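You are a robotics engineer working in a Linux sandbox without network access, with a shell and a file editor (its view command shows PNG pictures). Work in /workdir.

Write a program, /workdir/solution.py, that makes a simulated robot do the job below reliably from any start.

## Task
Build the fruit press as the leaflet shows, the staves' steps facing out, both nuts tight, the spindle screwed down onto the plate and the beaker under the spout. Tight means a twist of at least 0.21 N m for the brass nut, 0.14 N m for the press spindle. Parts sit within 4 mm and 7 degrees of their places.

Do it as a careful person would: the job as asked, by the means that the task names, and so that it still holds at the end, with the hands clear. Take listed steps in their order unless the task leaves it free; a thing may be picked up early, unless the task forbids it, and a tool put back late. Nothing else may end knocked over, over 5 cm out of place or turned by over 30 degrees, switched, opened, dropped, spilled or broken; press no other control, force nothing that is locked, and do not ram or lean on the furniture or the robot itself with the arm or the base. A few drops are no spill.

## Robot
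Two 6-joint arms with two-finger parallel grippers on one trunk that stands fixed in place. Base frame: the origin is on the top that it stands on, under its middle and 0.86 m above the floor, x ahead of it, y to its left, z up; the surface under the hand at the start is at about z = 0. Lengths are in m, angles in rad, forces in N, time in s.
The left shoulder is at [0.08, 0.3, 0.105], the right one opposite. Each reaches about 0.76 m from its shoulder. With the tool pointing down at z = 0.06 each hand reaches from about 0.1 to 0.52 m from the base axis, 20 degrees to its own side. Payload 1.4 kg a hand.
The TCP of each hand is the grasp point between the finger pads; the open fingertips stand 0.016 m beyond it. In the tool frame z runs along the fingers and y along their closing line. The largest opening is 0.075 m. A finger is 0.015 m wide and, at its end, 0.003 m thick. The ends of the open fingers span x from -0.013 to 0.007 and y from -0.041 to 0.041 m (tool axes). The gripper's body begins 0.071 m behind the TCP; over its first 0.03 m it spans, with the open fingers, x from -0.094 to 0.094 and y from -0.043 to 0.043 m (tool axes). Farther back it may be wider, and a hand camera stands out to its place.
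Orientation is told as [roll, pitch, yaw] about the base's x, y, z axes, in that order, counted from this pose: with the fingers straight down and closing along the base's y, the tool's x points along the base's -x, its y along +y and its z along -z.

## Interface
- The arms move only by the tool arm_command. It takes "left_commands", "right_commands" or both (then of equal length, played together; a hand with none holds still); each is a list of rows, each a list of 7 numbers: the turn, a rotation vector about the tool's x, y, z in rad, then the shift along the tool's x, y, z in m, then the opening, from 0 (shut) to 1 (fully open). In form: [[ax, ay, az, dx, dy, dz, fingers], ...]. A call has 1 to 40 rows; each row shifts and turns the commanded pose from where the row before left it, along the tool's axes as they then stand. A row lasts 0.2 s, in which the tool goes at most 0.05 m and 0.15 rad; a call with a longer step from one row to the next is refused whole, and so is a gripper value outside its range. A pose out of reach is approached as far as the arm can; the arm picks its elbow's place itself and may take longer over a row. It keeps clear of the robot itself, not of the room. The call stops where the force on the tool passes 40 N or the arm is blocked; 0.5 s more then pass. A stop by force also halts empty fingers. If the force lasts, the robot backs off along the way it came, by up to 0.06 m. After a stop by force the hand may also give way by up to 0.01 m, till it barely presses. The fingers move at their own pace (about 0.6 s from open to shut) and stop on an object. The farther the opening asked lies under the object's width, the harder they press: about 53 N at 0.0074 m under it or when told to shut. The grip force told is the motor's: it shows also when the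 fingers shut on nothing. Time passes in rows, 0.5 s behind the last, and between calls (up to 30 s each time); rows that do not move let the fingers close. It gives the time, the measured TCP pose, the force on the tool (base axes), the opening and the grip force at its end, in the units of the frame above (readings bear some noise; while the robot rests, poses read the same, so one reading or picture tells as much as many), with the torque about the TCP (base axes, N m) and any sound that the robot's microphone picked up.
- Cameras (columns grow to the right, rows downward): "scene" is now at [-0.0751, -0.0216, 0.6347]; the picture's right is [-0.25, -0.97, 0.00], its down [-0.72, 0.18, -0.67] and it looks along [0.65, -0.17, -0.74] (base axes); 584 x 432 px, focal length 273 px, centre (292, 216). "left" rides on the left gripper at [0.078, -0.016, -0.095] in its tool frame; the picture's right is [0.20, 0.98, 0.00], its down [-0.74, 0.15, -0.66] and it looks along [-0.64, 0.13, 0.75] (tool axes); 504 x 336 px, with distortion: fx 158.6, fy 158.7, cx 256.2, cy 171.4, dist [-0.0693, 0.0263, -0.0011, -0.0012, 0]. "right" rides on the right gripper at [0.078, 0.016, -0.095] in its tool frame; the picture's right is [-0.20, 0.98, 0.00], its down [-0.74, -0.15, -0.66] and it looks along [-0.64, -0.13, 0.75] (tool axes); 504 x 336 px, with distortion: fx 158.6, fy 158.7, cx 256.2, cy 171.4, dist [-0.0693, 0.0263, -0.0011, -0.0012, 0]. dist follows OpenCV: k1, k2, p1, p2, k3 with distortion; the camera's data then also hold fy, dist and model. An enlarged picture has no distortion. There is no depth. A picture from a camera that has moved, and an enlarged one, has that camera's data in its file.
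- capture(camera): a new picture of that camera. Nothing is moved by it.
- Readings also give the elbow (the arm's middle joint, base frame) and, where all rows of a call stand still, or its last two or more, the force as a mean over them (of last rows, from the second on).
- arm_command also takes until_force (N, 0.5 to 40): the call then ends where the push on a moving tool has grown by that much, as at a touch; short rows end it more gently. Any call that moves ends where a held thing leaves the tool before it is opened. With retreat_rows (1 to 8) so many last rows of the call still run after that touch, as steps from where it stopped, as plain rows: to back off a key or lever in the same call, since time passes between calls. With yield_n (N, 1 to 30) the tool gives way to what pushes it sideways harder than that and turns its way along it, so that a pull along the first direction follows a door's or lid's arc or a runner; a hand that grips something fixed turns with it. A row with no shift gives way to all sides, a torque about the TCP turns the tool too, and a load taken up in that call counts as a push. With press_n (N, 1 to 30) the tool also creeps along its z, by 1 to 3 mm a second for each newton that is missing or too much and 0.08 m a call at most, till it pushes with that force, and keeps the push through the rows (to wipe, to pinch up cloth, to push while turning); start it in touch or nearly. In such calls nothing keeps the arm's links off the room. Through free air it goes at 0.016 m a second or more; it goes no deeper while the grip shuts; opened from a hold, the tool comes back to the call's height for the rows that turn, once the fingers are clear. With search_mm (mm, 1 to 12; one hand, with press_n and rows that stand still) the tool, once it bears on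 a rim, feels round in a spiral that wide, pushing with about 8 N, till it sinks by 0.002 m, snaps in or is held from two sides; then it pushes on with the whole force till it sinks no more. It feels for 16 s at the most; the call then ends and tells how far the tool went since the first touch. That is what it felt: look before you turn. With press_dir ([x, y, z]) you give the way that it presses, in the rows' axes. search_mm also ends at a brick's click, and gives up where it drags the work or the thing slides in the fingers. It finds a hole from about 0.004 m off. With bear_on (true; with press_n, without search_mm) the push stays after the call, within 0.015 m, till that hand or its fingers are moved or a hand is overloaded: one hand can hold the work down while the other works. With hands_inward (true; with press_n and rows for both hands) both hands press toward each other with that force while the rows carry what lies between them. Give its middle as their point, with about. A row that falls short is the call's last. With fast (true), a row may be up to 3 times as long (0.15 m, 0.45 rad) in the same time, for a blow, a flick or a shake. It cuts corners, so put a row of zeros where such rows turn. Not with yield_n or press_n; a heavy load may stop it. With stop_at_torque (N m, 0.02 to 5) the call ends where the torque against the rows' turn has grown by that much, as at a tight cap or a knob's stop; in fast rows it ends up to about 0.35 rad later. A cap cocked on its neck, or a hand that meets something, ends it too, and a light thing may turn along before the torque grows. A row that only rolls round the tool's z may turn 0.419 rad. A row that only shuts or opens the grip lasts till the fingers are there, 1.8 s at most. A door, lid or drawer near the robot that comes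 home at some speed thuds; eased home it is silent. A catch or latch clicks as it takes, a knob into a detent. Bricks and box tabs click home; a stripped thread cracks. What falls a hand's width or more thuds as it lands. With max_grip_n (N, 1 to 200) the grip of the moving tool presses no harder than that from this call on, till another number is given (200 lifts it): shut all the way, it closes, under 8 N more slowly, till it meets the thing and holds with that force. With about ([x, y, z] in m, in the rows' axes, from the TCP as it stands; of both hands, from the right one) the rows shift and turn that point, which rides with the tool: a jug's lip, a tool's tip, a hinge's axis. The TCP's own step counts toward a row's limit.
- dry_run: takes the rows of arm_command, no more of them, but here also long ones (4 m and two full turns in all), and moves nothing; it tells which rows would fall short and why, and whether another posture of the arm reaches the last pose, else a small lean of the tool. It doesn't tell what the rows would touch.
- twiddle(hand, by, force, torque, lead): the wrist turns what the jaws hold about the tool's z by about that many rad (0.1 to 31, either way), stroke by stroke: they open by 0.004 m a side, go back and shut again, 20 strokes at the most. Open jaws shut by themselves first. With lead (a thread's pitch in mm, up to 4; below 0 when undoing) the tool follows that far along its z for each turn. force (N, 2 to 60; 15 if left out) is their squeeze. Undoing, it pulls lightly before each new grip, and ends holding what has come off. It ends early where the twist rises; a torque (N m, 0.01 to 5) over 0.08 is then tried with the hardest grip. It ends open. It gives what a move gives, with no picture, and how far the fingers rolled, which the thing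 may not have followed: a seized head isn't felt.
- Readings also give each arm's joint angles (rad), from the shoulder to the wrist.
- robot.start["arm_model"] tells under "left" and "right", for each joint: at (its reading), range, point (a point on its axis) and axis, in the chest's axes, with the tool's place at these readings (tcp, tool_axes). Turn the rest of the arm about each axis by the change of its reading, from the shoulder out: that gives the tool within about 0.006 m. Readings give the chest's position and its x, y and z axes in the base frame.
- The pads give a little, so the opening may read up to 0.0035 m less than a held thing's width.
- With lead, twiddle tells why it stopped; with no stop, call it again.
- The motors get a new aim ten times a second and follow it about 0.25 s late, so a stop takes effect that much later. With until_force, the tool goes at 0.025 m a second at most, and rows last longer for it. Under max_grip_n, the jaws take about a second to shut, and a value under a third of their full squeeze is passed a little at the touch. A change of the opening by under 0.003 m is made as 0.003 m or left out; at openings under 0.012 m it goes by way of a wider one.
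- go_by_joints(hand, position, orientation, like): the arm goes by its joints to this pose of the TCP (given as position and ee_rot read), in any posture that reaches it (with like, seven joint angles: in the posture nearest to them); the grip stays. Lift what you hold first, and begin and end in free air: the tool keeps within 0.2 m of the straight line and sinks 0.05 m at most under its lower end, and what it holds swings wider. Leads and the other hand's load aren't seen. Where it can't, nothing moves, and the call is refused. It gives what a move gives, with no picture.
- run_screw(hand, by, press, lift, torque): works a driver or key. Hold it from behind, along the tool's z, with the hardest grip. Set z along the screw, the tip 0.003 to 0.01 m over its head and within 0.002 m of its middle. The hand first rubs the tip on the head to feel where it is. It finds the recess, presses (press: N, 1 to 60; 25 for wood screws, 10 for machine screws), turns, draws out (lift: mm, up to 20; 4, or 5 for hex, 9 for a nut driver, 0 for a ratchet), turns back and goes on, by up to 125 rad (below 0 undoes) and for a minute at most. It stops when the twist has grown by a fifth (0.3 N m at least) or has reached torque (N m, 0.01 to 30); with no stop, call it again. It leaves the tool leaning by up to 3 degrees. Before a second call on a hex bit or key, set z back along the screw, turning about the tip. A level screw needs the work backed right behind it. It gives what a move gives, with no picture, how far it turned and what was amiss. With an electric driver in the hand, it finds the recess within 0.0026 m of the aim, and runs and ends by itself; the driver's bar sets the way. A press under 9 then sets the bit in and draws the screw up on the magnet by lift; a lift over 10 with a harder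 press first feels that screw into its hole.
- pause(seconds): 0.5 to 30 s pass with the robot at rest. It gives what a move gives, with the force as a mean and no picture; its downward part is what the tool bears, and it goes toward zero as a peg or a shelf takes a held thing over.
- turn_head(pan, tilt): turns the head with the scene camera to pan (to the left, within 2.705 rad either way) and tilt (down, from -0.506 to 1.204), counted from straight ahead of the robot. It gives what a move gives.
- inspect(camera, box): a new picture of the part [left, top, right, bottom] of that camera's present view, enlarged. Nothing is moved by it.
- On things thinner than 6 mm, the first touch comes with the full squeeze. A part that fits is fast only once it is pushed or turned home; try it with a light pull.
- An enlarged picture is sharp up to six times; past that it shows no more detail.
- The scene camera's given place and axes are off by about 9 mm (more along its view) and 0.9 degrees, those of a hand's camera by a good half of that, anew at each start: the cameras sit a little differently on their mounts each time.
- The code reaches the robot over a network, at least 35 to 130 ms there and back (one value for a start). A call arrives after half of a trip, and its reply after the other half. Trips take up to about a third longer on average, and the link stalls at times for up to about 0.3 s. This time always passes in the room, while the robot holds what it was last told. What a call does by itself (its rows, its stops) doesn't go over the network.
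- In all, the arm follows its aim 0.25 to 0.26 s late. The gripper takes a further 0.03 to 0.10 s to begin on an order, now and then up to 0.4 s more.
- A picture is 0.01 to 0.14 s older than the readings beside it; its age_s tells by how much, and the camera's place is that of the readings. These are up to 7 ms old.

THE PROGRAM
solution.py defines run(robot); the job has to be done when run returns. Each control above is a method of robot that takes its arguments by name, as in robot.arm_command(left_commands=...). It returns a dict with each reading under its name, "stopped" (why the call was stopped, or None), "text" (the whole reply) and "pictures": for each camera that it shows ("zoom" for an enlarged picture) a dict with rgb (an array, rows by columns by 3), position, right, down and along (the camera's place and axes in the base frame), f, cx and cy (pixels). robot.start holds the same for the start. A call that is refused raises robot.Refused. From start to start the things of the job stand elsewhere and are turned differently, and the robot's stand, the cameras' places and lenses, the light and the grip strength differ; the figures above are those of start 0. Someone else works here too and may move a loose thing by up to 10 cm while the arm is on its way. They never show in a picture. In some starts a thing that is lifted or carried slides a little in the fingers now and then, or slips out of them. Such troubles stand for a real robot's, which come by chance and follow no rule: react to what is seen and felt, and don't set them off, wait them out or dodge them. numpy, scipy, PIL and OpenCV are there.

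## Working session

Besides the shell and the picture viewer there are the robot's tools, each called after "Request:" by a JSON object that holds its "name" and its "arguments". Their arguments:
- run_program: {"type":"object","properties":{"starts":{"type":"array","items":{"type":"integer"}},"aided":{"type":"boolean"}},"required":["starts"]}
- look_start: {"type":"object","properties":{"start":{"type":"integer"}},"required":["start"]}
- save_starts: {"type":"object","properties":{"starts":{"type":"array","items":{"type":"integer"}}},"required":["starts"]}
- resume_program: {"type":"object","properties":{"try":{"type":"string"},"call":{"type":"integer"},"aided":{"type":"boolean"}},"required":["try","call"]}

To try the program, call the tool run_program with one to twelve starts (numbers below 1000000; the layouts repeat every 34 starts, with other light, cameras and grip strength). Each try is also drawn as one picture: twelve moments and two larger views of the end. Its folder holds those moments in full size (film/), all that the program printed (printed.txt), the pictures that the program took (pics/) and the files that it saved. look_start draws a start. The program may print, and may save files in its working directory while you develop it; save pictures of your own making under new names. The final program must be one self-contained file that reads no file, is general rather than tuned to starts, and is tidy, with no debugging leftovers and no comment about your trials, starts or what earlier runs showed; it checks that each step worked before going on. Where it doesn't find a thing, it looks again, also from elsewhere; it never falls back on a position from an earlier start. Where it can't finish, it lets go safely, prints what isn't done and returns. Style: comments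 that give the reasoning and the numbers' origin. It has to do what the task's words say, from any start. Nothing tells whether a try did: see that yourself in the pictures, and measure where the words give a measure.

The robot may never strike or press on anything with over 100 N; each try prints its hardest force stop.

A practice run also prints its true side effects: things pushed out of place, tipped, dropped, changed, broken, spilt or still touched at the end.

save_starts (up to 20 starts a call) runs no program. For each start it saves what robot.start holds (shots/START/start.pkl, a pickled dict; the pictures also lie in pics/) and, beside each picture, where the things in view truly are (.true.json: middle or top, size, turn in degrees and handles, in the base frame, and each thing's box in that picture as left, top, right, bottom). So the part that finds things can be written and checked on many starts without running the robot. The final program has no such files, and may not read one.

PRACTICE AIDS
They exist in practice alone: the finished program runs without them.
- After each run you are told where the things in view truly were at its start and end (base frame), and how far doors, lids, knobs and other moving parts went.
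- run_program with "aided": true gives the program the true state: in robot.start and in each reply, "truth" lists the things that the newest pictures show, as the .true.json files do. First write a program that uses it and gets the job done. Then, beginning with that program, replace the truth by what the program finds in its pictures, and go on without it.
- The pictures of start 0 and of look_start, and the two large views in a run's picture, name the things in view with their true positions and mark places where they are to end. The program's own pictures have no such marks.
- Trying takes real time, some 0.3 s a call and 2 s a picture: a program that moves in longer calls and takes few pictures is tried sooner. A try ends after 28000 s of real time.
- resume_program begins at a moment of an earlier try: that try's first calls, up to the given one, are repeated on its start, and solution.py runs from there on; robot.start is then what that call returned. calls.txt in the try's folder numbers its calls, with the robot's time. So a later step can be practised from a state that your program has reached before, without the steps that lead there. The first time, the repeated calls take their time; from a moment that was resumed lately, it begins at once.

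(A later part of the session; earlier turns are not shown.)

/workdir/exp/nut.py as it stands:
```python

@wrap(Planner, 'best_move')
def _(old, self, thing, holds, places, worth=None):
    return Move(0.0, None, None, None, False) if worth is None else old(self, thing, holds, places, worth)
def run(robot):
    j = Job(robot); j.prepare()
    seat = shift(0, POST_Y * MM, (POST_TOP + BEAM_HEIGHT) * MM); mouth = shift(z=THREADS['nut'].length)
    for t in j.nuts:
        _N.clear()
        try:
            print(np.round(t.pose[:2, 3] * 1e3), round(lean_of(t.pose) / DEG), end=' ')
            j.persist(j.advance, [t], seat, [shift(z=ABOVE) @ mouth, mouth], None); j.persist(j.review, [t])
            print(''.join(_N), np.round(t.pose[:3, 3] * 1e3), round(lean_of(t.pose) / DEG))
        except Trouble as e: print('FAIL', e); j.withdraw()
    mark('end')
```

```bash
cd /workdir && for s in 90 61 95; do echo == $s; tools/lg 021 $s 175 9999 140 "TROUBLE|PLAN|MISSING|SEARCH" | head -50; done; tools/lg 021 90 192 212 200
```

```text
== 90
192 PLAN 5 nut 16 right score 0.09 spot [ 269.9 -277.7 12. ] w 28 tilt 28 [-4. 2.1 16.1]
208 TROUBLE the fingers missed the nut
219 SEARCH nut 2 0.50 [ 134.4 -315.3 -0.1] lean 1
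239 TROUBLE no grip takes the nut to its place
240 TROUBLE the robot refused a call: it found no way there; nothing moved
245 SEARCH nut 2 0.50 [ 134.5 -315.1 -0.3] lean 2
253 TROUBLE no grip takes the nut to its place
260 SEARCH nut 2 0.57 [ 134.4 -315. 0.2] lean 1
278 PLAN 11 nut 16 right score 0.00 spot [ 242. -373.3 12. ] w 28 tilt 32 [-3.4 0.9 16.5]
298 PLAN 25 nut 16 right score 0.83 spot [ 237.5 -383.5 12. ] w 27 tilt 33 [-4.4 1.4 17.7]
330 SEARCH nut 15 0.56 [195.5 -12.7 92.3] lean 84
333 SEARCH nut 1 0.29 [195.5 -12.7 92.3] lean 84
339 SEARCH nut 4 0.00 [195.5 -12.7 92.3] lean 84
345 SEARCH nut 4 0.00 [195.5 -12.7 92.3] lean 84
353 SEARCH nut 6 0.00 [195.5 -12.7 92.3] lean 84
359 SEARCH nut 4 0.00 [195.5 -12.7 92.3] lean 84
363 SEARCH nut 2 0.00 [195.5 -12.7 92.3] lean 84
369 SEARCH nut 4 0.00 [195.5 -12.7 92.3] lean 84
373 SEARCH nut 2 0.00 [195.5 -12.7 92.3] lean 84
377 SEARCH nut 2 0.06 [195.5 -12.7 92.3] lean 84
381 SEARCH nut 2 0.00 [195.5 -12.7 92.3] lean 84
387 SEARCH nut 4 0.61 [ 139.2 -420.7 -0.2] lean 1
390 SEARCH nut 1 0.44 [ 140.1 -421. -0.5] lean 2
393 PLAN 25 nut 17 right score 0.39 spot [ 277.4 -287.1 12. ] w 28 tilt 2 [ 0. 0. 12.]
403 PLAN 25 nut 17 right score 0.84 spot [ 288. -297.1 12. ] w 27 tilt 3 [-2. -0.6 12.8]
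404 TROUBLE the right arm was stopped: stopped in row 1 (right hand): the held thing left the tool; the commanded pose is now the measured o
424 SEARCH nut 15 0.65 [200.7 -12.2 92.5] lean 86
428 SEARCH nut 2 0.27 [200.7 -12.2 92.5] lean 86
428 SEARCH nut 1 0.21 [200.7 -12.2 92.5] lean 86
434 SEARCH nut 4 0.55 [ 131.6 -419.1 0.5] lean 1
437 SEARCH nut 1 0.50 [ 131.4 -419.6 -0.1] lean 1
440 PLAN 25 nut 17 right score 0.47 spot [ 293.6 -295.1 12. ] w 28 tilt 2 [ 0. 0. 12.]
446 look r MISSING nut 0.58/106 | [ 0. 0. -0. 0. 0. -0.]
447 look r MISSING nut 0.59/109 | [-0. -0. -0. 0. 0. -0.]
447 TROUBLE the nut is not where it should be
454 SEARCH nut 1 0.54 [ 131.4 -419.7 -2.4] lean 3
457 PLAN 25 nut 17 right score 0.36 spot [ 270. -313.3 12. ] w 28 tilt 10 [ 0. 0. 12.]
467 PLAN 25 nut 17 right score 0.83 spot [ 321.7 -299.2 12. ] w 28 tilt 4 [-0.8 0.2 11.6]
== 61
234 PLAN 11 nut 17 right score 0.13 spot [ 269.6 -285.6 15.4] w 28 tilt 31 [-3.2 0.7 15.7]
239 look sr MISSING nut 0.10/92 | [-0. -0. -0. 0. 0. 0.]
241 look sr MISSING nut 0.09/100 | [-0. 0. -0. 0. 0. -0.]
241 TROUBLE the nut is not where it should be
248 SEARCH nut 2 0.00 [ 162.8 -325.4 0. ] lean 1
248 SEARCH nut 1 0.00 [ 162.8 -325.4 0. ] lean 1
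260 SEARCH nut 12 0.61 [ 133.1 -397.4 13.3] lean 89
263 SEARCH nut 1 0.39 [ 138.7 -406.6 -0.2] lean 1
266 PLAN 25 nut 17 right score 0.14 spot [ 293. -277.8 12. ] w 28 tilt 22 [ 0. 0. 12.]
283 PLAN 25 nut 17 right score 0.84 spot [ 291.4 -241.2 12. ] w 27 tilt 20 [-0.7 -1.1 13.6]
== 95
271 PLAN 11 nut 17 right score 0.04 spot [ 223.7 -305.7 15.4] w 28 tilt 32 [-1.9 0.4 15.5]
276 look sr MISSING nut 0.08/109 | [-0. 0. 0. 0. -0. 0.]
278 look sr MISSING nut 0.10/104 | [-0. -0. 0. 0. 0. 0.]
278 TROUBLE the nut is not where it should be
286 SEARCH nut 2 0.00 [ 157.7 -340. -1. ] lean 4
286 SEARCH nut 1 0.00 [ 157.7 -340. -1. ] lean 4
301 SEARCH nut 15 0.00 [ 157.7 -340. -1. ] lean 4
307 SEARCH nut 4 0.00 [ 157.7 -340. -1. ] lean 4
313 SEARCH nut 4 0.63 [ 136.8 -426.9 0.2] lean 1
316 SEARCH nut 1 0.52 [ 138.9 -426.8 -0.5] lean 2
342 PLAN 18 nut 17 right score 0.14 spot [ 242.9 -322.5 15.4] w 28 tilt 34 [-0.5 -0.8 13.4]
352 PLAN 25 nut 17 right score 0.64 spot [ 271.6 -184.2 12. ] w 28 tilt 36 [-0.3 0.1 12.6]
192 DRY 5 0 18 5
192 PLAN 5 nut 16 right score 0.09 spot [ 269.9 -277.7 12. ] w 28 tilt 28 [-4. 2.1 16.1]
193 anchor r [-0. 0. -0. -0.1 -0.1 0. ] 
194 r travel<grasp 19 at [-185. -285.9 40.9] F [1.5 -0.1 -0.2] w 33.8 0.0 
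196 look sr nut 0.54/158 | 0.71 0.85 [ 2. 0.7 -0.8 -1.4 0.3 1.1]
197 r slide 1 at [-183.8 -286. 33.6] F [0.3 0.3 2.5] w 33.8 0.0 
198 r slide 1 at [-183.8 -282.1 28.6] F [3.4 0.3 4.5] w 33.8 0.1 
199 look r nut 0.59/111 | 0.69 0.81 [-0.5 -0.1 0. -0.2 -0.7 0.1]
200 r slide 1 at [-184.7 -281.3 26.6] F [5.5 -0.1 3.9] w 33.8 0.1 right hand out of reach approached as far as the arm can: row 1 (row 1: the arm would meet the robot's body; short by 0.008 m and 0.01
201 r slide 1 at [-184.8 -281.1 26.4] F [4.4 0.1 4.0] w 33.8 0.2 right hand out of reach approached as far as the arm can: row 1 (row 1: the arm would meet the robot's body; short by 0.007 m and 0.017
202 r slide 1 at [-184.8 -281.1 26.4] F [4.6 0.2 4.2] w 33.8 0.1 right hand out of reach approached as far as the arm can: row 1 (row 1: the arm would meet the robot's body; short by 0.007 m and 0.017
203 r slide 1 at [-184.8 -281.1 26.4] F [4.8 0.8 4.1] w 33.8 0.0 right hand out of reach approached as far as the arm can: row 1 (row 1: the arm would meet the robot's body; short by 0.008 m and 0.017
204 r slide 1 at [-184.8 -281.1 26.4] F [4.3 0.1 4.0] w 33.8 0.1 right hand out of reach approached as far as the arm can: row 1 (row 1: the arm would meet the robot's body; short by 0.008 m and 0.017
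205 r slide 1 at [-184.8 -281.1 26.4] F [3.8 1.1 4.0] w 33.8 0.1 right hand out of reach approached as far as the arm can: row 1 (row 1: the arm would meet the robot's body; short by 0.007 m and 0.017
206 r slide 1 at [-184.8 -281.1 26.4] F [2.7 0.4 4.0] w 33.8 0.0 right hand out of reach approached as far as the arm can: row 1 (row 1: the arm would meet the robot's body; short by 0.007 m and 0.017
207 r slide 1 at [-184.8 -281.1 26.4] F [3.7 0.0 4.5] w 33.8 0.0 right hand out of reach approached as far as the arm can: row 1 (row 1: the arm would meet the robot's body; short by 0.008 m and 0.017
208 r shut<grasp 1 {'max_grip_n': 200} at [-184.6 -281.2 25.4] F [4.6 0.3 4.3] w 0.0 42.4 
208 TROUBLE the fingers missed the nut
209 r recover<persist 2 at [-184.5 -281.1 25.2] F [5.0 -0.1 2.5] w 15.1 0.0 
210 r slide 6 at [-184.9 -284.6 74.4] F [0.3 -0.1 -0.4] w 15.1 0.1 right hand out of reach approached as far as the arm can: row 6 (row 6: the arm would meet the robot's body; short by 0.007 m and 0.0
211 r slide 1 at [-184.8 -284.6 74.7] F [-0.1 0.0 -0.2] w 15.1 0.0 right hand out of reach approached as far as the arm can: row 1 (row 1: the arm would meet the robot's body; short by 0.008 m and 0.0
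```

```bash
cd /workdir; cat src/a_kin.py src/b_shape.py
```

```text
import collections
import contextlib
import functools
import itertools

import cv2
import numpy as np
from scipy.spatial import ConvexHull, cKDTree
from scipy.spatial.distance import cdist
from scipy.spatial.transform import Rotation

MM = 0.001
DEG = np.pi / 180
UP = np.array([0.0, 0.0, 1.0])
norm = np.linalg.norm
inv = np.linalg.inv


class Trouble(Exception):
    """A step could not be done; the message says which and why."""


class Stopped(Trouble):
    """The robot ended a move early."""


class OutOfReach(Trouble):
    """A pose lies beyond the arm's length."""


# ---------------------------------------------------------------- poses

def turn(vector):
    return Rotation.from_rotvec(vector).as_matrix()


def turn_of(matrix):
    return Rotation.from_matrix(matrix).as_rotvec()


def pose(rotation=np.eye(3), place=(0, 0, 0)):
    """A pose as a 4 x 4 matrix; many of them for many rotations or places."""
    T = np.zeros(np.broadcast_shapes(np.shape(rotation)[:-2], np.shape(place)[:-1]) + (4, 4))
    T[..., :3, :3], T[..., :3, 3], T[..., 3, 3] = rotation, place, 1
    return T


def shift(x=0.0, y=0.0, z=0.0):
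    return pose(place=(x, y, z))


def about(axis, angle):
    """Turn about the x, y or z axis (0, 1, 2) as a pose; one for each angle of an array."""
    T = np.zeros(np.shape(angle) + (4, 4))
    i, j = (axis + 1) % 3, (axis + 2) % 3
    T[..., axis, axis] = T[..., 3, 3] = 1
    T[..., i, i] = T[..., j, j] = np.cos(angle)
    T[..., j, i] = np.sin(angle)
    T[..., i, j] = -T[..., j, i]
    return T


def rot_x(angle):
    return about(0, angle)


def rot_y(angle):
    return about(1, angle)


def rot_z(angle):
    return about(2, angle)


def apply(T, points):
    return np.asarray(points) @ T[:3, :3].T + T[:3, 3]


def unit(v):
    return v / np.maximum(norm(v, axis=-1, keepdims=True), 1e-12)


def nudged(T, d):
    """T turned about its own origin by d[:3] and shifted by d[3:], both in the outer axes."""
    return pose(turn(d[..., :3]) @ T[:3, :3], T[:3, 3] + d[..., 3:])


def gap(A, B):
    """The nudge that takes pose A to pose B."""
    return np.r_[turn_of(B[:3, :3] @ A[:3, :3].T), B[:3, 3] - A[:3, 3]]


def lean_of(T):
    return np.arccos(np.clip(T[2, 2], -1, 1))


def yaw_of(T):
    return np.arctan2(T[1, 0] - T[0, 1], T[0, 0] + T[1, 1])


def wrapped(angle):
    return (angle + np.pi) % (2 * np.pi) - np.pi


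# ---------------------------------------------------------------- the arms' geometry

# Link lengths and joint ranges are those of robot.start["arm_model"], without its idle third joint.
SIDE = {"left": 1, "right": -1}
UPPER_ARM, FOREARM, WRIST = 0.264, (-0.06, 0.0, 0.245), 0.0742
TOOL = np.array([0.044, 0.0, 0.166])
JOINT_LOW = np.array([-2.583, -1.536, 0.035, -1.536, 0.035, -2.059])
JOINT_HIGH = np.array([3.019, 2.059, 3.054, 1.536, 3.107, 2.059])
FINGERS_DOWN = np.diag([-1.0, 1.0, -1.0, 1.0])
# Link, rough mass in kg and its place. Only the shape of the sag matters: its size is measured.
LINK_MASSES = [(1, 1.47, (0, 0, 0.13)), (2, 0.98, (-0.054, 0, 0.12)), (3, 0.47, (0, 0, 0.055)),
               (4, 0.4, (0, 0, 0.03)), (5, 0.6, (0, 0, 0.085))]


def shoulder(hand):
    return np.array([0.06, 0.3 * SIDE[hand], 0.105])


def links(hand, q, foot=None):
    """Poses of the six links and the tool; q may hold many postures."""
    s, q = SIDE[hand], np.moveaxis(np.asarray(q), -1, 0)
    steps = [(shift(*shoulder(hand)) if foot is None else foot) @ rot_z(-s * q[0]), shift(0.02) @ rot_y(q[1]),
             shift(z=UPPER_ARM) @ rot_y(q[2]), shift(*FOREARM) @ rot_y(q[3]),
             shift(z=WRIST) @ rot_x(s * (np.pi / 2 - q[4])), rot_z(-s * q[5]), shift(*TOOL)]
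    return list(itertools.accumulate(steps, np.matmul))


def forward(hand, q):
    return links(hand, q)[-1]


def inverse(hand, T):
    """The elbow-up posture for each tool pose, NaN where the arm is too short."""
    s, R = SIDE[hand], T[..., :3, :3]
    x, y, z = np.moveaxis(T[..., :3, 3] - R @ TOOL - shoulder(hand), -1, 0)
    heading = np.arctan2(y, x)
    M = rot_z(-heading)[..., :3, :3] @ R
    pitch = (np.arctan2(M[..., 0, 2], M[..., 2, 2]) + 1) % (2 * np.pi) - 1
    r, z = np.hypot(x, y) - 0.02 - WRIST * np.sin(pitch), z - WRIST * np.cos(pitch)
    a, b = UPPER_ARM, norm(FOREARM)
    cosine = (r * r + z * z - a * a - b * b) / (2 * a * b)
    bend = np.arccos(np.where(abs(cosine) < 1, cosine, np.nan))
    lift = np.arctan2(r, z) - np.arctan2(b * np.sin(bend), a + b * np.cos(bend))
    elbow = bend + np.arctan2(-FOREARM[0], FOREARM[2])
    return np.stack([-s * heading, lift, elbow, pitch - lift - elbow,
                     np.pi / 2 + s * np.arcsin(np.clip(M[..., 1, 2], -1, 1)),
                     -s * np.arctan2(M[..., 1, 0], M[..., 1, 1])], -1)


def joint_room(q):
    """How far the tightest joint is from its end; negative where out of reach."""
    return np.nan_to_num(np.minimum(q - JOINT_LOW, JOINT_HIGH - q).min(-1), nan=-1.0)


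def joint_axes(hand, frames):
    s = SIDE[hand]
    return np.array([k * F[..., :3, i] for F, i, k in zip(frames, (2, 1, 1, 1, 0, 2), (-s, 1, 1, 1, -s, -s))])


def arm_jacobian(hand, frames):
    """The tool's nudge for a turn of each joint."""
    axes = joint_axes(hand, frames)
    return np.c_[axes, np.cross(axes, frames[6][:3, 3] - np.array([F[:3, 3] for F in frames[:6]]))].T


def gravity_torques(hand, q, load=0.0):
    frames = links(hand, q)
    axes, origins = joint_axes(hand, frames), np.array([F[..., :3, 3] for F in frames[:6]])
    torques = np.zeros(axes.shape[:-1])
    for link, mass, place in LINK_MASSES + [(5, load, TOOL)]:
        arm = frames[link][..., :3, :] @ (*place, 1) - origins
        torques[:link + 1] += 9.81 * mass * (axes[..., 1] * arm[..., 0] - axes[..., 0] * arm[..., 1])[:link + 1]
    return np.moveaxis(torques, 0, -1)


def read_pose(reply, hand):
    rotation = Rotation.from_euler("xyz", reply[hand + "_ee_rot"]).as_matrix()
    return pose(rotation, reply[hand + "_position"]) @ FINGERS_DOWN


def read_joints(reply, hand):
    """The joint readings, refined by the tool's position, which is told with finer steps."""
    q = np.delete(np.array(reply[hand + "_joint angles"], float), 2)
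    frames = links(hand, q)
    J = arm_jacobian(hand, frames)[3:]
    miss = np.array(reply[hand + "_position"]) - frames[6][:3, 3]
    return q + J.T @ np.linalg.solve(J @ J.T + 0.01 * np.eye(3), miss)


# ---------------------------------------------------------------- shapes

class Hull:
    """A convex solid."""

    bore = 0.0

    def __init__(self, corners):
        self.corners = np.asarray(corners, float)
        self.planes = np.unique(ConvexHull(self.corners).equations.round(7), axis=0)
        self.low, self.high = self.corners.min(0), self.corners.max(0)

    def distance(self, points):
        return (points @ self.planes[:, :3].T + self.planes[:, 3]).max(-1)

    def hides(self, points, eye):
        """Whether the solid, less a thin skin, lies between each point and an eye that is outside it."""
        a = points @ self.planes[:, :3].T + self.planes[:, 3] + 0.05 * MM
        b = self.planes[:, :3] @ eye + self.planes[:, 3] + 0.05 * MM
        t = a / np.where(a == b, 1e-12, a - b)
        return (np.where(a >= b, t, 0).max(1).clip(0) < np.where(a < b, t, 1).min(1).clip(None, 1)) & (b.max() > 0)


class Tube:
    """An upright cylinder, hollow where it has a bore."""

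    def __init__(self, radius, bore, bottom, top, at):
        self.radius, self.bore, self.at = radius, bore, np.asarray(at)
        self.low, self.high = np.r_[self.at - radius, bottom], np.r_[self.at + radius, top]
        self.corners = np.array([(*(self.at + polar(radius, a)), z) for a in range(0, 360, 15) for z in (bottom, top)])

    def distance(self, points):
        r = norm(points[:, :2] - self.at, axis=1)
        side = np.maximum(r - self.radius, self.bore - r) if self.bore else r - self.radius
        end = np.maximum(self.low[2] - points[:, 2], points[:, 2] - self.high[2])
        return np.where((side > 0) & (end > 0), np.hypot(side, end), np.maximum(side, end))

    def hides(self, points, eye):
        skin = 0.05 * MM
        ray, p = eye - points + 1e-12, points[:, :2] - self.at
        ends = np.array([self.low[2] + skin - points[:, 2], self.high[2] - skin - points[:, 2]]) / ray[:, 2]
        t0, t1 = ends.min(0).clip(0), ends.max(0).clip(None, 1)
        nearest = np.clip(-(p * ray[:, :2]).sum(1) / (ray[:, :2] ** 2).sum(1), t0, t1)
        r0, r1, least = (norm(p + t[:, None] * ray[:, :2], axis=1) for t in (t0, t1, nearest))
        return (t0 < t1) & (least < self.radius - skin) & (np.maximum(r0, r1) > self.bore + skin)


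class Balls:
    """A solid made of balls, each given by x, y, z and radius."""

    def __init__(self, balls):
        self.centres, self.radii = balls[:, :3], balls[:, 3]
        self.low, self.high = (self.centres - balls[:, 3:]).min(0), (self.centres + balls[:, 3:]).max(0)

    def distance(self, points):
        return (cdist(points, self.centres) - self.radii).min(1)

    def hides(self, points, eye):
        return self.crossed(points, eye).any(1)

    def crossed(self, points, eye):
        rays, centres = points - eye, self.centres - eye
        ahead = unit(rays) @ centres.T
        nearest = np.clip(ahead, 0, norm(rays, axis=1, keepdims=True))
        return (centres ** 2).sum(1) - 2 * ahead * nearest + nearest ** 2 < self.radii ** 2


class Shape:
    """Solids, for hiding and for clearance, and points along the edges that a camera sees.

    It is built in mm and kept in m. An edge point has a place, the piece of edge that it stands
    for, and a radius: that of a round side, whose outline depends on where it is seen from.
    The first so many edge points may be faint, showing only against the background; the others
    may have a ripple of some length, like a thread.
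    """

    def __init__(self, spacing=2.5):
        self.spacing = spacing
        self.solids = []
        self.edges = np.zeros((0, 7))
        self.faint, self.ripple = 0, 0.0
        self.around = self.balls = None

    def line(self, a, b, radius=0.0):
        a, b = np.array(a, float), np.array(b, float)
        n = int(norm(b - a) / self.spacing + 0.637) or 1
        points = a + (np.arange(n)[:, None] + 0.5) / n * (b - a)
        for r in (radius, -radius) if radius else (0.0,):
            self.edges = np.r_[self.edges, np.c_[points, np.tile(np.r_[(b - a) / n, r], (n, 1))] * MM]

    def path(self, corners, z):
        for a, b in zip(corners, corners[1:]):
            self.line((*a, z), (*b, z))

    def loop(self, corners, z):
        self.path([*corners, corners[0]], z)

    def circle(self, radius, z, at=(0, 0)):
        n = max(16, int(2 * np.pi * radius / self.spacing))
        a = np.arange(n) * 2 * np.pi / n
        x, y, step = radius * np.cos(a), radius * np.sin(a), 2 * np.pi / n
        ring = np.c_[x + at[0], y + at[1], np.full(n, z), -y * step, x * step, np.zeros((n, 2))]
        self.edges = np.r_[self.edges, ring * MM]

    def hull(self, corners):
        self.solids.append(Hull(np.array(corners) * MM))

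    def prism(self, corners, bottom, top, seen=True):
        self.hull([(*c, z) for c in corners for z in (bottom, top)])
        if seen:
            self.loop(corners, top)
            self.loop(corners, bottom)
            for c in corners:
                self.line((*c, bottom), (*c, top))

    def box(self, x0, x1, y0, y1, bottom, top, seen=True):
        self.prism([(x0, y0), (x1, y0), (x1, y1), (x0, y1)], bottom, top, seen)

    def slab(self, x0, x1, y0, y1, bottom, top, r, seen=True):
        """A box whose edges are rounded by r."""
        corners = [(x0 + r, y0 + r), (x1 - r, y0 + r), (x1 - r, y1 - r), (x0 + r, y1 - r)]
        core = np.array([(*c, z) for c in corners for z in (bottom + r, top - r)])
        self.hull(np.concatenate([core + d for d in np.r_[np.eye(3), -np.eye(3)] * r]))
        for a, b in zip(corners, corners[1:] + corners[:1]) if seen else ():
            for z in (bottom + r, top - r):
                self.line((*a, z), (*b, z), r)

    def tube(self, radius, bottom, top, bore=0.0, at=(0, 0), seen=True):
        self.solids.append(Tube(radius * MM, bore * MM, bottom * MM, top * MM, np.array(at) * MM))
        if seen:
            self.line((*at, bottom), (*at, top), radius)
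            for z in (bottom, top):
                self.circle(radius, z, at)
                if bore:
                    self.circle(bore, z, at)

    def corners(self):
        """Corners of the box around it."""
        if self.around is None:
            low, high = np.min([s.low for s in self.solids], 0), np.max([s.high for s in self.solids], 0)
            self.around = np.array(list(itertools.product(*zip(low, high))))
        return self.around

    def middle(self):
        return self.corners().mean(0)

    def radius(self):
        return norm(self.corners()[0] - self.middle())

    def skin(self):
        """Balls (x, y, z, radius) that stand for its surface while it is carried."""
        thin = self.edges[abs(self.edges[:, 6]) < 8 * MM][::3]
        corners = np.concatenate([solid.corners for solid in self.solids])
        return np.r_[np.c_[thin[:, :3], abs(thin[:, 6])], np.pad(corners, ((0, 0), (0, 1)))]

    def outline(self, eye):
        """The edge points as they lie for an eye at that place."""
        points, along, radius = self.edges[:, :3], unit(self.edges[:, 3:6]), self.edges[:, 6:]
        ray = eye - points
        ray -= along * (ray * along).sum(1, keepdims=True)
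        sine = np.clip(abs(radius) / norm(ray, axis=1, keepdims=True), 0, 1)
        return points + abs(radius) * sine * unit(ray) + radius * np.sqrt(1 - sine ** 2) * np.cross(along, unit(ray))

    def hides(self, points, eye):
        hidden = np.zeros(len(points), bool)
        if self.balls is None:
            self.balls = Balls(np.array([(*(s.low + s.high) / 2, norm(s.high - s.low) / 2) for s in self.solids]))
        for i in np.flatnonzero(self.balls.crossed(points, eye).any(0)):
            hidden |= self.solids[i].hides(points, eye)
        return hidden

    def distance(self, points, radii, reach):
        """Gap between each ball and the solids, as far as it is under reach."""
        out = np.full(len(points), reach)
        low, high = points - radii[:, None] - reach, points + radii[:, None] + reach
        for s in self.solids:
            near = np.flatnonzero(low[:, 2] < s.high[2])
            near = near[((high[near] > s.low) & (low[near] < s.high)).all(1)]
            if len(near):
                out[near] = np.minimum(out[near], s.distance(points[near]) - radii[near])
        return out


def polar(radius, degrees):
    return radius * np.cos(degrees * DEG), radius * np.sin(degrees * DEG)
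```

```bash
cd /workdir && cat src/c_models.py src/d_view.py
```

```text
# ---------------------------------------------------------------- what the things look like

# All sizes are in mm and were measured by fitting these outlines to close pictures of the parts.
# A part's origin is the middle of its foot; the stand's is under the middle of its ring.
MAT_TOP, BOARD_TOP, RING_TOP, SLOT_FLOOR = 12.0, 18.0, 91.3, 75.2
SLOT_RADIUS, POST_Y, POST_TOP, STUD_TOP, BEAKER_X = 51.0, 93.1, 191.4, 219.0, -105.0
STAVE_HEIGHT, STEP_HEIGHT, MASH_HEIGHT, PLATE_HEIGHT = 80.0, 62.3, 62.7, 34.0
BEAM_HEIGHT, BUSH_HEIGHT, NUT_HEIGHT, HOLDER = 17.8, 24.0, 14.0, (-58.5, -85.0, 47.0)
NUT_PITCH, SPINDLE_PITCH, PLATE_TOP = 1.25, 4.0, RING_TOP + MASH_HEIGHT + PLATE_HEIGHT


def bowed(x, half_width=12.0, bow=1.2):
    """The four facets of a stave's outer face."""
    return [(x + bow * t * t, half_width * t) for t in (-1, -0.5, 0, 0.5, 1)]


def slot_pose(k):
    """Slot 0 is the one over the spout."""
    return rot_z(k * 36 * DEG) @ shift(-SLOT_RADIUS * MM, 0, SLOT_FLOOR * MM)


def stand_shape():
    s = Shape()
    s.tube(63.1, 71.2, RING_TOP, seen=False)
    s.tube(76.9, 71.2, 86.2, bore=72.1, seen=False)
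    for radius, z in ((63.1, RING_TOP), (76.9, 86.2), (72.1, 86.2), (76.9, 71.2)):
        s.circle(radius, z)
    for k in range(10):
        mouth = [(x - SLOT_RADIUS, y, 0) for x, y in [(7.4, 12.1), (7.4, -12.1)] + bowed(-7.4, 12.1)]
        s.loop(list(apply(rot_z(k * 36 * DEG), mouth)[:, :2]), RING_TOP)
    s.tube(39, BOARD_TOP, 71.2, seen=False)
    s.tube(53, BOARD_TOP, BOARD_TOP + 5, seen=False)
    s.box(-95.3, -74, -8.9, 8.9, 68, 70, seen=False)
    s.box(-77.6, -70.3, -36.1, 36.1, BOARD_TOP, 24.1, seen=False)
    for k in (1, -1):
        at = (0, k * POST_Y)
        s.tube(6.9, 24, POST_TOP, at=at, seen=False)
        s.line((*at, 26), (*at, POST_TOP), 6.9)
        s.circle(6.9, POST_TOP, at)
        s.tube(3.8, POST_TOP, STUD_TOP, at=at, seen=False)
        s.line((*at, POST_TOP), (*at, STUD_TOP - 2), 3.85)
        s.tube(11, BOARD_TOP, 24, at=at, seen=False)
        s.box(-95.3, -76, k * 6.0, k * 8.9, 68, 79.7, seen=False)
        s.path([(-77, k * 6.0), (-95.3, k * 6.0), (-95.3, k * 8.9), (-77, k * 8.9)], 79.7)
        guide = [(-77.6, k * 27.8), (-115, k * 27.8), (-135, k * 31.9), (-135, k * 36.1), (-70.3, k * 36.1)]
        s.prism(guide, BOARD_TOP, 24.1, seen=False)
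        s.path([(-77.6, 0)] + guide + [(-70.3, 0)], 24.1)
    s.spacing = 8
    s.slab(-170, 85, -112, 112, 0, BOARD_TOP, 3)
    return s


def mat_shape(side):
    s = Shape(5)
    s.slab(-223.3, 66.4, -134.5, 134.5, 0, MAT_TOP, 2)
    if side == "left":
        for x in (-47.6, -24.5, 19.4, 42.5):
            s.box(x, x + 5.4, -118, 118, MAT_TOP, 24, seen=False)
            s.loop([(x, -118), (x + 5.4, -118), (x + 5.4, 118), (x, 118)], 24)
        for y in (7, 66):
            s.box(-202, -91, y, y + 7, MAT_TOP, 20, seen=False)
    else:
        x, y, top = HOLDER
        s.spacing = 2.5
        s.box(x - 16.8, x + 16.8, y - 16.8, y + 16.8, MAT_TOP, top)
        s.solids.pop()
        for a in range(45, 360, 90):
            s.prism([np.add((x, y), polar(r, a + b)) for r in (10, 23.7) for b in (0, 90)], MAT_TOP, top, seen=False)
        s.circle(6.9, top, (x, y))
        for y in (-54, 46):
            s.box(12, 54, y, y + 8, MAT_TOP, 22, seen=False)
    return s


def stave_shape():
    """Its flat inner face looks along +x, its step along -x. The edges of its foot are rounded."""
    s, r = Shape(), 2.1
    inner, outer, step, top = [(7.4, 11.9), (7.4, -11.9)], bowed(-7.4, 11.9), bowed(-1.3, 11.9), bowed(1.8, 11.9)
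    sole = [(7.4 - r, 11.9 - r), (7.4 - r, r - 11.9)] + bowed(r - 7.4, 11.9 - r, 0.8)
    s.hull([(*c, z) for c in inner + outer for z in (r, STEP_HEIGHT)] + [(*c, 0) for c in sole])
    s.hull([(*c, z) for c in inner + step for z in (10, 75.4)] + [(*c, STAVE_HEIGHT) for c in inner + top])
    s.loop(inner + top, STAVE_HEIGHT)
    s.path([step[0]] + outer + [step[-1]], STEP_HEIGHT)
    for a, b in zip(sole, sole[1:] + sole[:1]):
        s.line((*a, r), (*b, r), r)
    for k in (0, -1):
        s.line((*inner[k], r), (*inner[k], STAVE_HEIGHT))
        s.line((*outer[k], r), (*outer[k], STEP_HEIGHT))
        s.line((*step[k], STEP_HEIGHT), (*step[k], 75.4))
        s.line((*step[k], 75.4), (*top[k], STAVE_HEIGHT))
    return s


def hoop_shape():
    s = Shape()
    s.tube(57.6, 0, 14, bore=53.2)
    for k in (1, -1):
        s.box(-3.8, 3.8, k * 57, k * 74.8, 0, 14)
    return s


def sieve_shape():
    s = Shape()
    s.tube(41.6, 0, 82, bore=38.2)
    s.tube(38.7, 0, MASH_HEIGHT, seen=False)
    s.circle(38.2, MASH_HEIGHT)
    return s


def plate_shape():
    s = Shape()
    s.tube(34.6, 0, 3, seen=False)
    s.tube(37.6, 3, 10)
    s.tube(11, 10, PLATE_HEIGHT)
    return s


def beam_shape():
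    s = Shape()
    s.box(-14.2, 14.2, -108, 108, 0, BEAM_HEIGHT)
    s.tube(12.1, BEAM_HEIGHT, BUSH_HEIGHT, bore=7.4)
    for k in (1, -1):
        for z in (0, BEAM_HEIGHT):
            s.circle(4.3, z, (0, k * POST_Y))
    return s


def nut_shape():
    """A fluted band over a narrower collar."""
    s = Shape(1.5)
    s.tube(14.1, 3.5, NUT_HEIGHT, bore=4)
    s.tube(12, 0, 3.5, bore=4, seen=False)
    s.circle(12, 0)
    s.circle(4, 0)
    s.ripple = 5 * MM
    return s


def spindle_shape():
    """Its origin is its tip. The knob has six lobes and bevelled faces."""
    def rims(degrees, less=0.0):
        return [[(*polar(23.9 - bevel - less + 2.3 * np.cos(6 * a * DEG), a), z) for a in degrees]
                for z, bevel in ((74.3, 3.2), (76.3, 0), (86.4, 0), (89.4, 3.5))]

    s = Shape()
    for rim in rims(range(0, 361, 5)):
        for a, b in zip(rim, rim[1:]):
            s.line(a, b)
    for a in range(0, 360, 60):
        s.line((*polar(21.2, a), 76.3), (*polar(21.2, a), 86.4), 5)
        s.hull(sum(rims(a + np.array([-22, -9, 0, 9, 22]), 0.4), [(0, 0, 74.3), (0, 0, 89.4)]))
    s.hull(sum(rims(range(30, 360, 60), 0.4), []))
    s.hull([(*polar(radius, a), z) for a in range(0, 360, 30) for radius, z in ((9.2, 68), (12, 74.3))])
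    s.circle(9.5, 68)
    s.faint, s.ripple = len(s.edges), SPINDLE_PITCH * MM
    s.tube(5.4, 4, 68, seen=False)
    s.tube(3.7, 0, 4, seen=False)
    s.line((0, 0, 4), (0, 0, 68), 5.6)
    s.circle(3.8, 0)
    return s


def beaker_shape():
    s = Shape()
    s.tube(27, 0, 44, bore=23.8)
    s.tube(26, 0, 3, seen=False)
    return s


def surroundings_shape():
    """Room that is left to the leaflet and the other things on the bench, in the left mat's axes."""
    s = Shape()
    s.hull([(x, y, z) for x, z in ((76, 0), (232, 262), (250, 0)) for y in (-630, -192)])
    s.box(95, 700, -1200, 700, 0, 40, seen=False)
    s.box(170, 700, -200, 700, 0, 700, seen=False)
    s.box(240, 700, -1200, -200, 0, 700, seen=False)
    s.box(-230, 700, 155, 700, 0, 125, seen=False)
    s.box(-600, 700, 270, 700, 0, 60, seen=False)
    s.box(-230, 700, -1200, -712, 0, 110, seen=False)
    return s


@functools.lru_cache()
def trunk_shape(berth):
    """The head's pole and the arms' feet, in the base frame; the feet are larger by the berth."""
    s = Shape()
    s.tube(45, 0, 130, seen=False)
    s.hull([(x + dx, y, z) for x, z in ((0, 0), (-80, 640)) for dx in (-25, 25) for y in (-25, 25)])
    s.box(-130, -30, -90, 90, 580, 690, seen=False)
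    for k in (1, -1):
        s.box(35 - berth, 85 + berth, k * (199 - berth), k * (401 + berth), 0, 34 + berth, seen=False)
        s.tube(50 + berth, 0, 90, at=(60, k * 300), seen=False)
        s.tube(50 + berth / 2, 0, 128 + berth, at=(60, k * 300), seen=False)
    return s


# A finger's sections in the tool's axes: z, x of its flared and of its straight edge,
# and y of its inner and outer face beyond half the opening.
FINGER = np.array([(16, -6.5, 5.5, 0, 2.8), (0, -19.5, 5.5, 0, 5.5), (-10, -28, 5.5, 0.3, 7.3), (-35, -55, 6, 1.5, 17.6),
                   (-45, -75, 6.5, 2, 21.5), (-52, -95, 7, 2.5, 24), (-71, -95, 8, 3, 24)])
# The place between the pads where things are held, 6 mm from the fingertips.
PINCH = shift(z=10 * MM)


def finger_shape(side):
    s = Shape(1.0)
    for a, b in zip(FINGER, FINGER[1:]):
        s.hull([(x, side * y, z) for z, x0, x1, y0, y1 in (a, b) for x in (x0, x1) for y in (y0, y1)])
    for a, b in (((5.6, 3.1, 15), (5.5, 6.95, -8)), ((5.5, 8.85, -13), (5.5, 15.65, -30)),
                 ((5.6, 0.5, 16.35), (5.6, 1.8, 16.35)), ((-8.2, 0, 14), (-23.3, 0, -5))):
        s.line(np.multiply(a, (1, side, 1)), np.multiply(b, (1, side, 1)))
    return s


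def palm_shape(mount):
    """What the hand hides, with a few mm to spare: its body, its camera and the camera's bracket."""
    s = Shape()
    s.box(-95, 9, -52, 52, -88, -62, seen=False)
    s.hull(apply(mount, np.array(list(itertools.product((-14, 14), (-14, 14), (-27, -1)))) * MM) / MM)
    s.hull([(x, share * mount[1, 3] / MM + y, z + depth) for x, share, z in ((-20, 0, -125), (85, 1.1, -110))
            for y in (-7, 7) for depth in (-7, 7)])
    return s


def finger_balls():
    """Balls (x, y, z, radius) that cover the finger on the +y side; roomier away from its tip."""
    balls = []
    for z in (16, 13, 10, 7, 4, 0, -4, -8, -13, -18, -24, -30, -37, -45, -53, -62, -70):
        x0, x1, y0, y1 = (np.interp(-z, -FINGER[:, 0], column) for column in FINGER.T[1:])
        xs = np.linspace(x0, x1, int((x1 - x0) / np.interp(-z, (-16, 70), (3, 12))) + 2)
        room = np.interp(-z, (-10, 60), (0, 4))
        balls += [(x, y1, z, room) for x in xs] + [(x, y0, z, room) for x in (*xs[:-1:2], x1)]
    return np.array(balls) * MM


FINGER_BALLS = finger_balls()
BODY_BALLS = MM * np.array([(x, y, -79, 13) for x in range(-87, 4, 15) for y in (-33, -16, 0, 16, 33)]
                           + [(-81, 0, -100, 20)] + [(-44, 0, z, 36) for z in (-110, -135, -160, -185)]
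                           + [(x, 0, -120, 12) for x in range(0, 70, 14)])
# Link, place and radius of the balls that cover the rest of the arm.
ARM_BALLS = ([(1, (0, 0, z), 0.05 if z < 0.1 else 0.06) for z in (0, 0.06, 0.13, 0.2, 0.264)]
             + [(2, (-0.06, 0, z), 0.045) for z in (0.03, 0.08, 0.13, 0.18)]
             + [(3, (0, 0, 0), 0.055), (3, (-0.04, 0, 0.035), 0.045), (3, (-0.035, 0, WRIST), 0.042),
                (3, (-0.075, 0, WRIST), 0.043)])


def hand_balls(hand, width):
    finger = FINGER_BALLS + [0, width / 2, 0, 0]
    camera = MM * np.array([[86, -17 * SIDE[hand], -104, 23], [70, -10 * SIDE[hand], -117, 16]])
    return np.r_[finger, finger * [1, -1, 1, 1], BODY_BALLS, camera]


def arm_balls(frames):
    return np.stack([np.concatenate([frames[link][..., :3, :] @ (*place, 1),
                                     np.full(frames[0].shape[:-2] + (1,), radius)], -1)
                     for link, place, radius in ARM_BALLS], -2)


def moved_balls(T, balls):
    """The balls for each of the poses T."""
    centres = balls[:, :3] @ np.swapaxes(T[..., :3, :3], -1, -2) + T[..., None, :3, 3]
    return np.concatenate([centres, np.broadcast_to(balls[:, 3:], centres.shape[:-1] + (1,))], -1)


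def clearance(balls, obstacles, reach, bench=0.0):
    """For each set of balls, the least gap to the bench and to obstacles, a list of (shape, pose)."""
    flat = balls.reshape(-1, 4)
    gaps = np.minimum(flat[:, 2] - flat[:, 3] - bench, reach)
    low, high = (flat[:, :3] - flat[:, 3:] - reach).T.copy(), (flat[:, :3] + flat[:, 3:] + reach).T.copy()
    for shape, T in obstacles:
        corners = apply(T, shape.corners())
        a, b = corners.min(0), corners.max(0)
        near = np.flatnonzero((low[2] < b[2]) & (low[0] < b[0]) & (high[0] > a[0]) & (low[1] < b[1]) & (high[1] > a[1]))
        if len(near):
            gaps[near] = np.minimum(gaps[near], shape.distance(apply(inv(T), flat[near, :3]), flat[near, 3], reach))
    return gaps.reshape(balls.shape[:-1]).min(-1)


# ---------------------------------------------------------------- pictures

def camera_pose(picture):
    u, _, v = np.linalg.svd(np.array([picture["right"], picture["down"], picture["along"]]).T)
    return pose(u @ v, picture["position"])


def sample(image, uv):
    return cv2.remap(image, uv.astype(np.float32), None, cv2.INTER_LINEAR, borderMode=cv2.BORDER_REPLICATE)


class View:
    """A picture without distortion, and the edges in it."""

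    def __init__(self, picture, camera):
        self.camera = camera
        self.rgb = np.asarray(picture["rgb"], np.uint8)
        self.f = float(picture["f"])
        self.centre = float(picture["cx"]) - 0.5, float(picture["cy"]) - 0.5
        self.size = np.array(self.rgb.shape[1::-1])
        self.maps = {}

    def smooth(self):
        return cv2.GaussianBlur(np.float32(self.rgb), (0, 0), 0.6)

    def pixels(self, points):
        """Pixels of points given in the camera's axes."""
        scale = self.f / np.maximum(points[..., 2], 0.01)
        return np.stack([points[..., k] * scale + self.centre[k] for k in (0, 1)], -1)

    def holds(self, points, border=4):
        uv = self.pixels(points)
        return (points[..., 2] > 0.02) & ((uv > border) & (uv < self.size - 1 - border)).all(-1)

    def crossings(self, uv, normal, reach, ripple):
        """Offsets and strengths (0 to 1) of the edges that cross each point's normal."""
        steps = np.arange(-reach - 1, reach + 1.01, 0.5)
        line = uv[:, None] + steps[:, None] * normal[:, None]
        # Three samples, each a third of a ripple from the next, average it out.
        along = normal[:, None, ::-1] * [1, -1] * np.maximum(ripple / 3, 1.5)[:, None, None]
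        left, middle, right = (sample(self.smooth, line + k * along) for k in (-1, 0, 1))
        profile = (left + middle + right) / 3
        slope = norm(profile[:, 2:] - profile[:, :-2], axis=2)
        a, b, c = slope[:, :-2], slope[:, 1:-1], slope[:, 2:]
        # An edge counts only where it runs roughly the model's way.
        lengthwise = norm(right - left, axis=2)[:, 2:-2] / 3 * (ripple[:, None] == 0)
        peak = (b > a) & (b >= c) & (lengthwise < 0.5 * b + 1.5)
        offset = steps[2:-2] + 0.25 * (a - c) / np.minimum(a - 2 * b + c, -1e-6) * peak
        contrast = b / (profile[:, 2:-2].mean(2) + 40)
        strength = np.clip((contrast - 0.02) / 0.08, 0, 1) * peak
        # The cameras' sharpening leaves a faint echo beside each strong edge.
        return offset, strength * (b > 0.45 * cv2.dilate(b, np.ones((1, 13), np.uint8)))

    def agreement(self, level):
        """For twelve directions: how clearly such an edge lies near, in the picture halved level times."""
        if level not in self.maps:
            small = np.float32(self.rgb)
            for _ in range(level):
                small = cv2.pyrDown(small)
            soft = cv2.GaussianBlur(small, (0, 0), 0.5 if level else 0.8)
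            gx, gy = (cv2.Scharr(soft, cv2.CV_32F, *d) / 32 for d in ((1, 0), (0, 1)))
            xx, xy, yy = (gx * gx).sum(2), (gx * gy).sum(2), (gy * gy).sum(2)
            slope, block = np.sqrt(xx + yy), np.ones((3, 3), np.uint8)
            ridge = (slope / (cv2.dilate(slope, block) + 1e-6)) ** 2
            strength = np.clip((slope / (soft.mean(2) + 40) - 0.015) / 0.08, 0, 1) * ridge
            angle = np.arctan2(2 * xy, xx - yy)
            maps = [strength * np.exp(5 * (np.cos(angle - np.float32(k * np.pi / 6)) - 1)) for k in range(12)]
            maps = np.array([cv2.GaussianBlur(cv2.dilate(m, block), (0, 0), 0.9) for m in maps])
            # Clutter has edges of all directions, and should not count for any.
            self.maps[level] = np.rint(127 * (maps - maps.mean(0))).astype(np.int8)
        return self.maps[level]

    def round_about(self, image, middles, radius):
        """Twelve samples of the image on a circle round each of the middles."""
        across = unit(np.cross(middles, [0, 1, 0]))[:, None]
        x, y = polar(radius, np.arange(12)[:, None] * 30)
        return sample(image, self.pixels(middles[:, None] + x * across + y * np.cross(unit(middles)[:, None], across)))

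    def brass(self, poses):
        """From 0 to 1, how clearly a patch of brass as large as a nut lies at each pose. Wood and mats
        fill most of any picture, and both lack the brass's excess of green over the mean of red and blue.
        Where it mirrors a lamp, it is a yellowish white instead."""
        if "brass" not in self.maps:
            r, g, b = np.moveaxis(np.log(cv2.GaussianBlur(np.float32(self.rgb), (0, 0), 1.2) + 8), 2, 0)
            excess = 2 * g - r - b
            self.maps["brass"] = np.dstack([np.clip((excess - np.median(excess) - 0.1) / 0.3, 0, 1) * (r > g - 0.15),
                                            (np.minimum(r, g) > np.log(223)) & (g > b + 0.05)])
        inner, outer = (self.round_about(self.maps["brass"], poses[:, :3] @ (0, 0, 8 * MM, 1), radius).mean(1)
                        for radius in (8 * MM, 21 * MM))
        return np.clip(2 * inner - 3 * outer, 0, 1).max(1)

    def wood(self, poses):
        """From 0 to 1, how much of a stave at each pose is redder than blue, unlike the mats and the ring."""
        line = poses[:, None, :3, 3] + poses[:, None, :3, 2] * np.linspace(4, 58, 6)[:, None] * MM
        colours = sample(self.smooth, self.pixels(line))
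        return (colours[..., 0] > 1.1 * colours[..., 2]).mean(1) ** 2

    def paint(self, poses):
        """From 0 to 1, along how much of a beam at each pose its green shows, on the face that shows it best:
        the others may mirror a lamp. The paint's excess of green is 0.3 to 0.9, that of mats and wood 0.1."""
        faces = MM * np.array([(x, y, z) for x, z in ((-13, 7), (13, 7), (0, 1), (0, 17))
                               for y in (-102, -75, -50, -25, 25, 50, 75, 102)])
        colours = sample(self.smooth, self.pixels(faces @ poses[:, :3, :3].swapaxes(1, 2) + poses[:, None, :3, 3]))
        r, g, b = np.moveaxis(np.log(colours + 8), 2, 0)
        return ((2 * g - r - b > 0.25) & (g > r)).reshape(len(poses), 4, -1).mean(2).max(1)

    def thread(self, poses):
        """From 0 to 1, how clearly stripes of the spindle's pitch run along its shaft at each pose, with
        a dark knob at their end. Two lines are read, since the pixels of a straight edge can stripe one."""
        if "grey" not in self.maps:
            self.maps["grey"] = np.log(self.rgb.mean(2, np.float32) + 15)
        grey = self.maps["grey"]
        knob = poses[:, :3] @ np.array([(*polar(17 * MM, 45 * k), (76, 88)[k % 2] * MM, 1) for k in range(8)]).T
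        ground = np.sort(self.round_about(grey, knob.mean(2), 36 * MM))[:, 8:9]
        score = ((ground - sample(grey, self.pixels(knob.swapaxes(1, 2)))) / 0.25 - 0.4).clip(0, 1).mean(1)
        dark = score.copy()
        for aside in (-1.6 * MM, 1.6 * MM):
            some = np.flatnonzero(score >= min(0.3, score.max()))
            tips, axes = poses[some, None, :3, 3], poses[some, None, :3, 2]
            line = tips + axes * np.arange(8, 62, SPINDLE_PITCH / 6)[:, None] * MM + aside * unit(np.cross(tips, axes))
            slopes = np.tanh(np.diff(sample(grey, self.pixels(line.astype(np.float32)))) / 0.1)
            echo = (slopes[:, 6:] * slopes[:, :-6]).mean(1) - slopes.mean(1) ** 2
            score[some] = np.minimum(score[some], dark[some] * (2 * echo / (slopes.var(1) + 0.1)).clip(0))
        return score

    def match(self, points, along, slack):
        """Agreement with edge points that run along these ways and may be off by slack pixels; 0 outside.
        For speed, x, y and z come first in both arrays."""
        level = int(np.clip(np.rint(np.log2(slack / 2)), 0, 4))
        maps, flat = self.agreement(level), points[:2] / np.maximum(points[2], 0.01)
        du, dv = along[:2] - flat * along[2]
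        k = (np.arctan2(dv, du) * (12 / np.pi) + 18.5).astype(np.int32) % 12
        u, v = (np.rint((flat[i] * self.f + self.centre[i]) / 2 ** level).astype(np.int32) for i in (0, 1))
        _, rows, columns = maps.shape
        inside = (u >= 0) & (u < columns) & (v >= 0) & (v < rows)
        return maps.take((k * rows + v) * columns + u, mode="clip") * inside


class Outline:
    """The edge points of one shape that a view should show, in the camera's axes."""

    def __init__(self, view, shape, T, blockers, apart=2.2, whole=False):
        """T and the poses of blockers, a list of (shape, pose), are in the camera's axes too."""
        local = shape.outline(inv(T)[:3, 3])
        points = apply(T, local)
        keep = np.flatnonzero(points[:, 2] > 0.02 if whole else view.holds(points))
        if shape.faint:
            beyond = local[keep] + 0.06 * unit(local[keep] - inv(T)[:3, 3])
            keep = keep[(keep >= shape.faint) | ~shape.hides(beyond, inv(T)[:3, 3])]
        for other, place in blockers:
            if len(keep):
                back = inv(place)
                keep = keep[~other.hides(apply(back, points[keep]), back[:3, 3])]
        uv = view.pixels(points[keep])
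        piece = (view.pixels(points[keep] + 0.01 * shape.edges[keep, 3:6] @ T[:3, :3].T) - uv) * 100
        length, normal = norm(piece, axis=1), unit(piece)[:, ::-1] * [1, -1]
        clear = length > 0.2
        if apart and len(keep) > 1:
            # Two edges that run side by side within a few pixels blur into one: leave them out.
            i, j = cKDTree(uv).query_pairs(apart + 0.5 * np.percentile(length, 90), output_type="ndarray").T
            across = abs(((uv[i] - uv[j]) * unit(normal[i] + normal[j] * np.sign(
                (normal[i] * normal[j]).sum(1))[:, None])).sum(1))
            beside = np.sqrt(np.maximum(((uv[i] - uv[j]) ** 2).sum(1) - across ** 2, 0)) < 0.3 * (length[i] + length[j])
            crowded = beside & (across > 0.3) & (across < apart) & (abs((normal[i] * normal[j]).sum(1)) > 0.9)
            clear[i[crowded]] = clear[j[crowded]] = False
        self.index = keep[clear]
        self.local, self.points = local[self.index], points[self.index]
        self.uv, self.normal = uv[clear], normal[clear]
        self.weight = np.minimum(length[clear] / 4, 1)
        if whole:
            # In a search all directions count alike, or a long part would match any long lines.
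            self.weight /= (self.normal @ self.normal.T) ** 2 @ self.weight + 0.1 * self.weight.sum()
        self.along = unit(shape.edges[self.index, 3:6])
        self.ripple = shape.ripple * (self.index >= shape.faint) * length[clear] / norm(shape.edges[self.index, 3:6], axis=1)
        self.view, self.pose = view, T
        self.zoom = view.f / np.median(self.points[:, 2]) if len(self.index) else 0.0

    def scores(self, poses, slack, most=100):
        """Mean agreement with the picture for each of many poses, allowing for slack in m."""
        if not len(self.index):
            return np.zeros(len(poses))
        share = np.cumsum(self.weight)
        some = np.searchsorted(share, (np.arange(most) + 0.5) / most * share[-1])
        rows = np.float32(poses[:, :3].swapaxes(0, 1))
        points = rows[..., :3] @ np.float32(self.local[some].T) + rows[..., 3:]
        along = rows[..., :3] @ np.float32(self.along[some].T)
        return self.view.match(points, along, slack * self.zoom).mean(1) / 127

    def gradient(self, points):
        """Pixels along the normals for each metre that the points move."""
        z = points[:, 2:]
        return np.c_[self.normal, -(self.normal * points[:, :2] / z).sum(1)] * self.view.f / z

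    def jacobian(self, T):
        """The same for a nudge of the shape's pose T."""
        points = apply(T, self.local)
        g = self.gradient(points)
        return np.c_[np.cross(points - T[:3, 3], g), g]

    def blur(self):
        """Pixels by which a well placed outline may miss an edge: from the picture or from the model."""
        return np.hypot(0.7, 0.4 * MM * self.zoom)

    def measure(self, reach):
        self.offset, self.strength = self.view.crossings(self.uv, self.normal, reach, self.ripple)

    def misses(self, T, scale):
        """Pixels from each point to the likeliest edge, and how far to trust that (0 to 1)."""
        moved = ((self.view.pixels(apply(T, self.local)) - self.uv) * self.normal).sum(1)
        miss = self.offset - moved[:, None]
        trust = self.strength / (1 + (miss / scale) ** 2) ** 2
        rows, best = np.arange(len(miss)), trust.argmax(1)
        return miss[rows, best], trust[rows, best]
```

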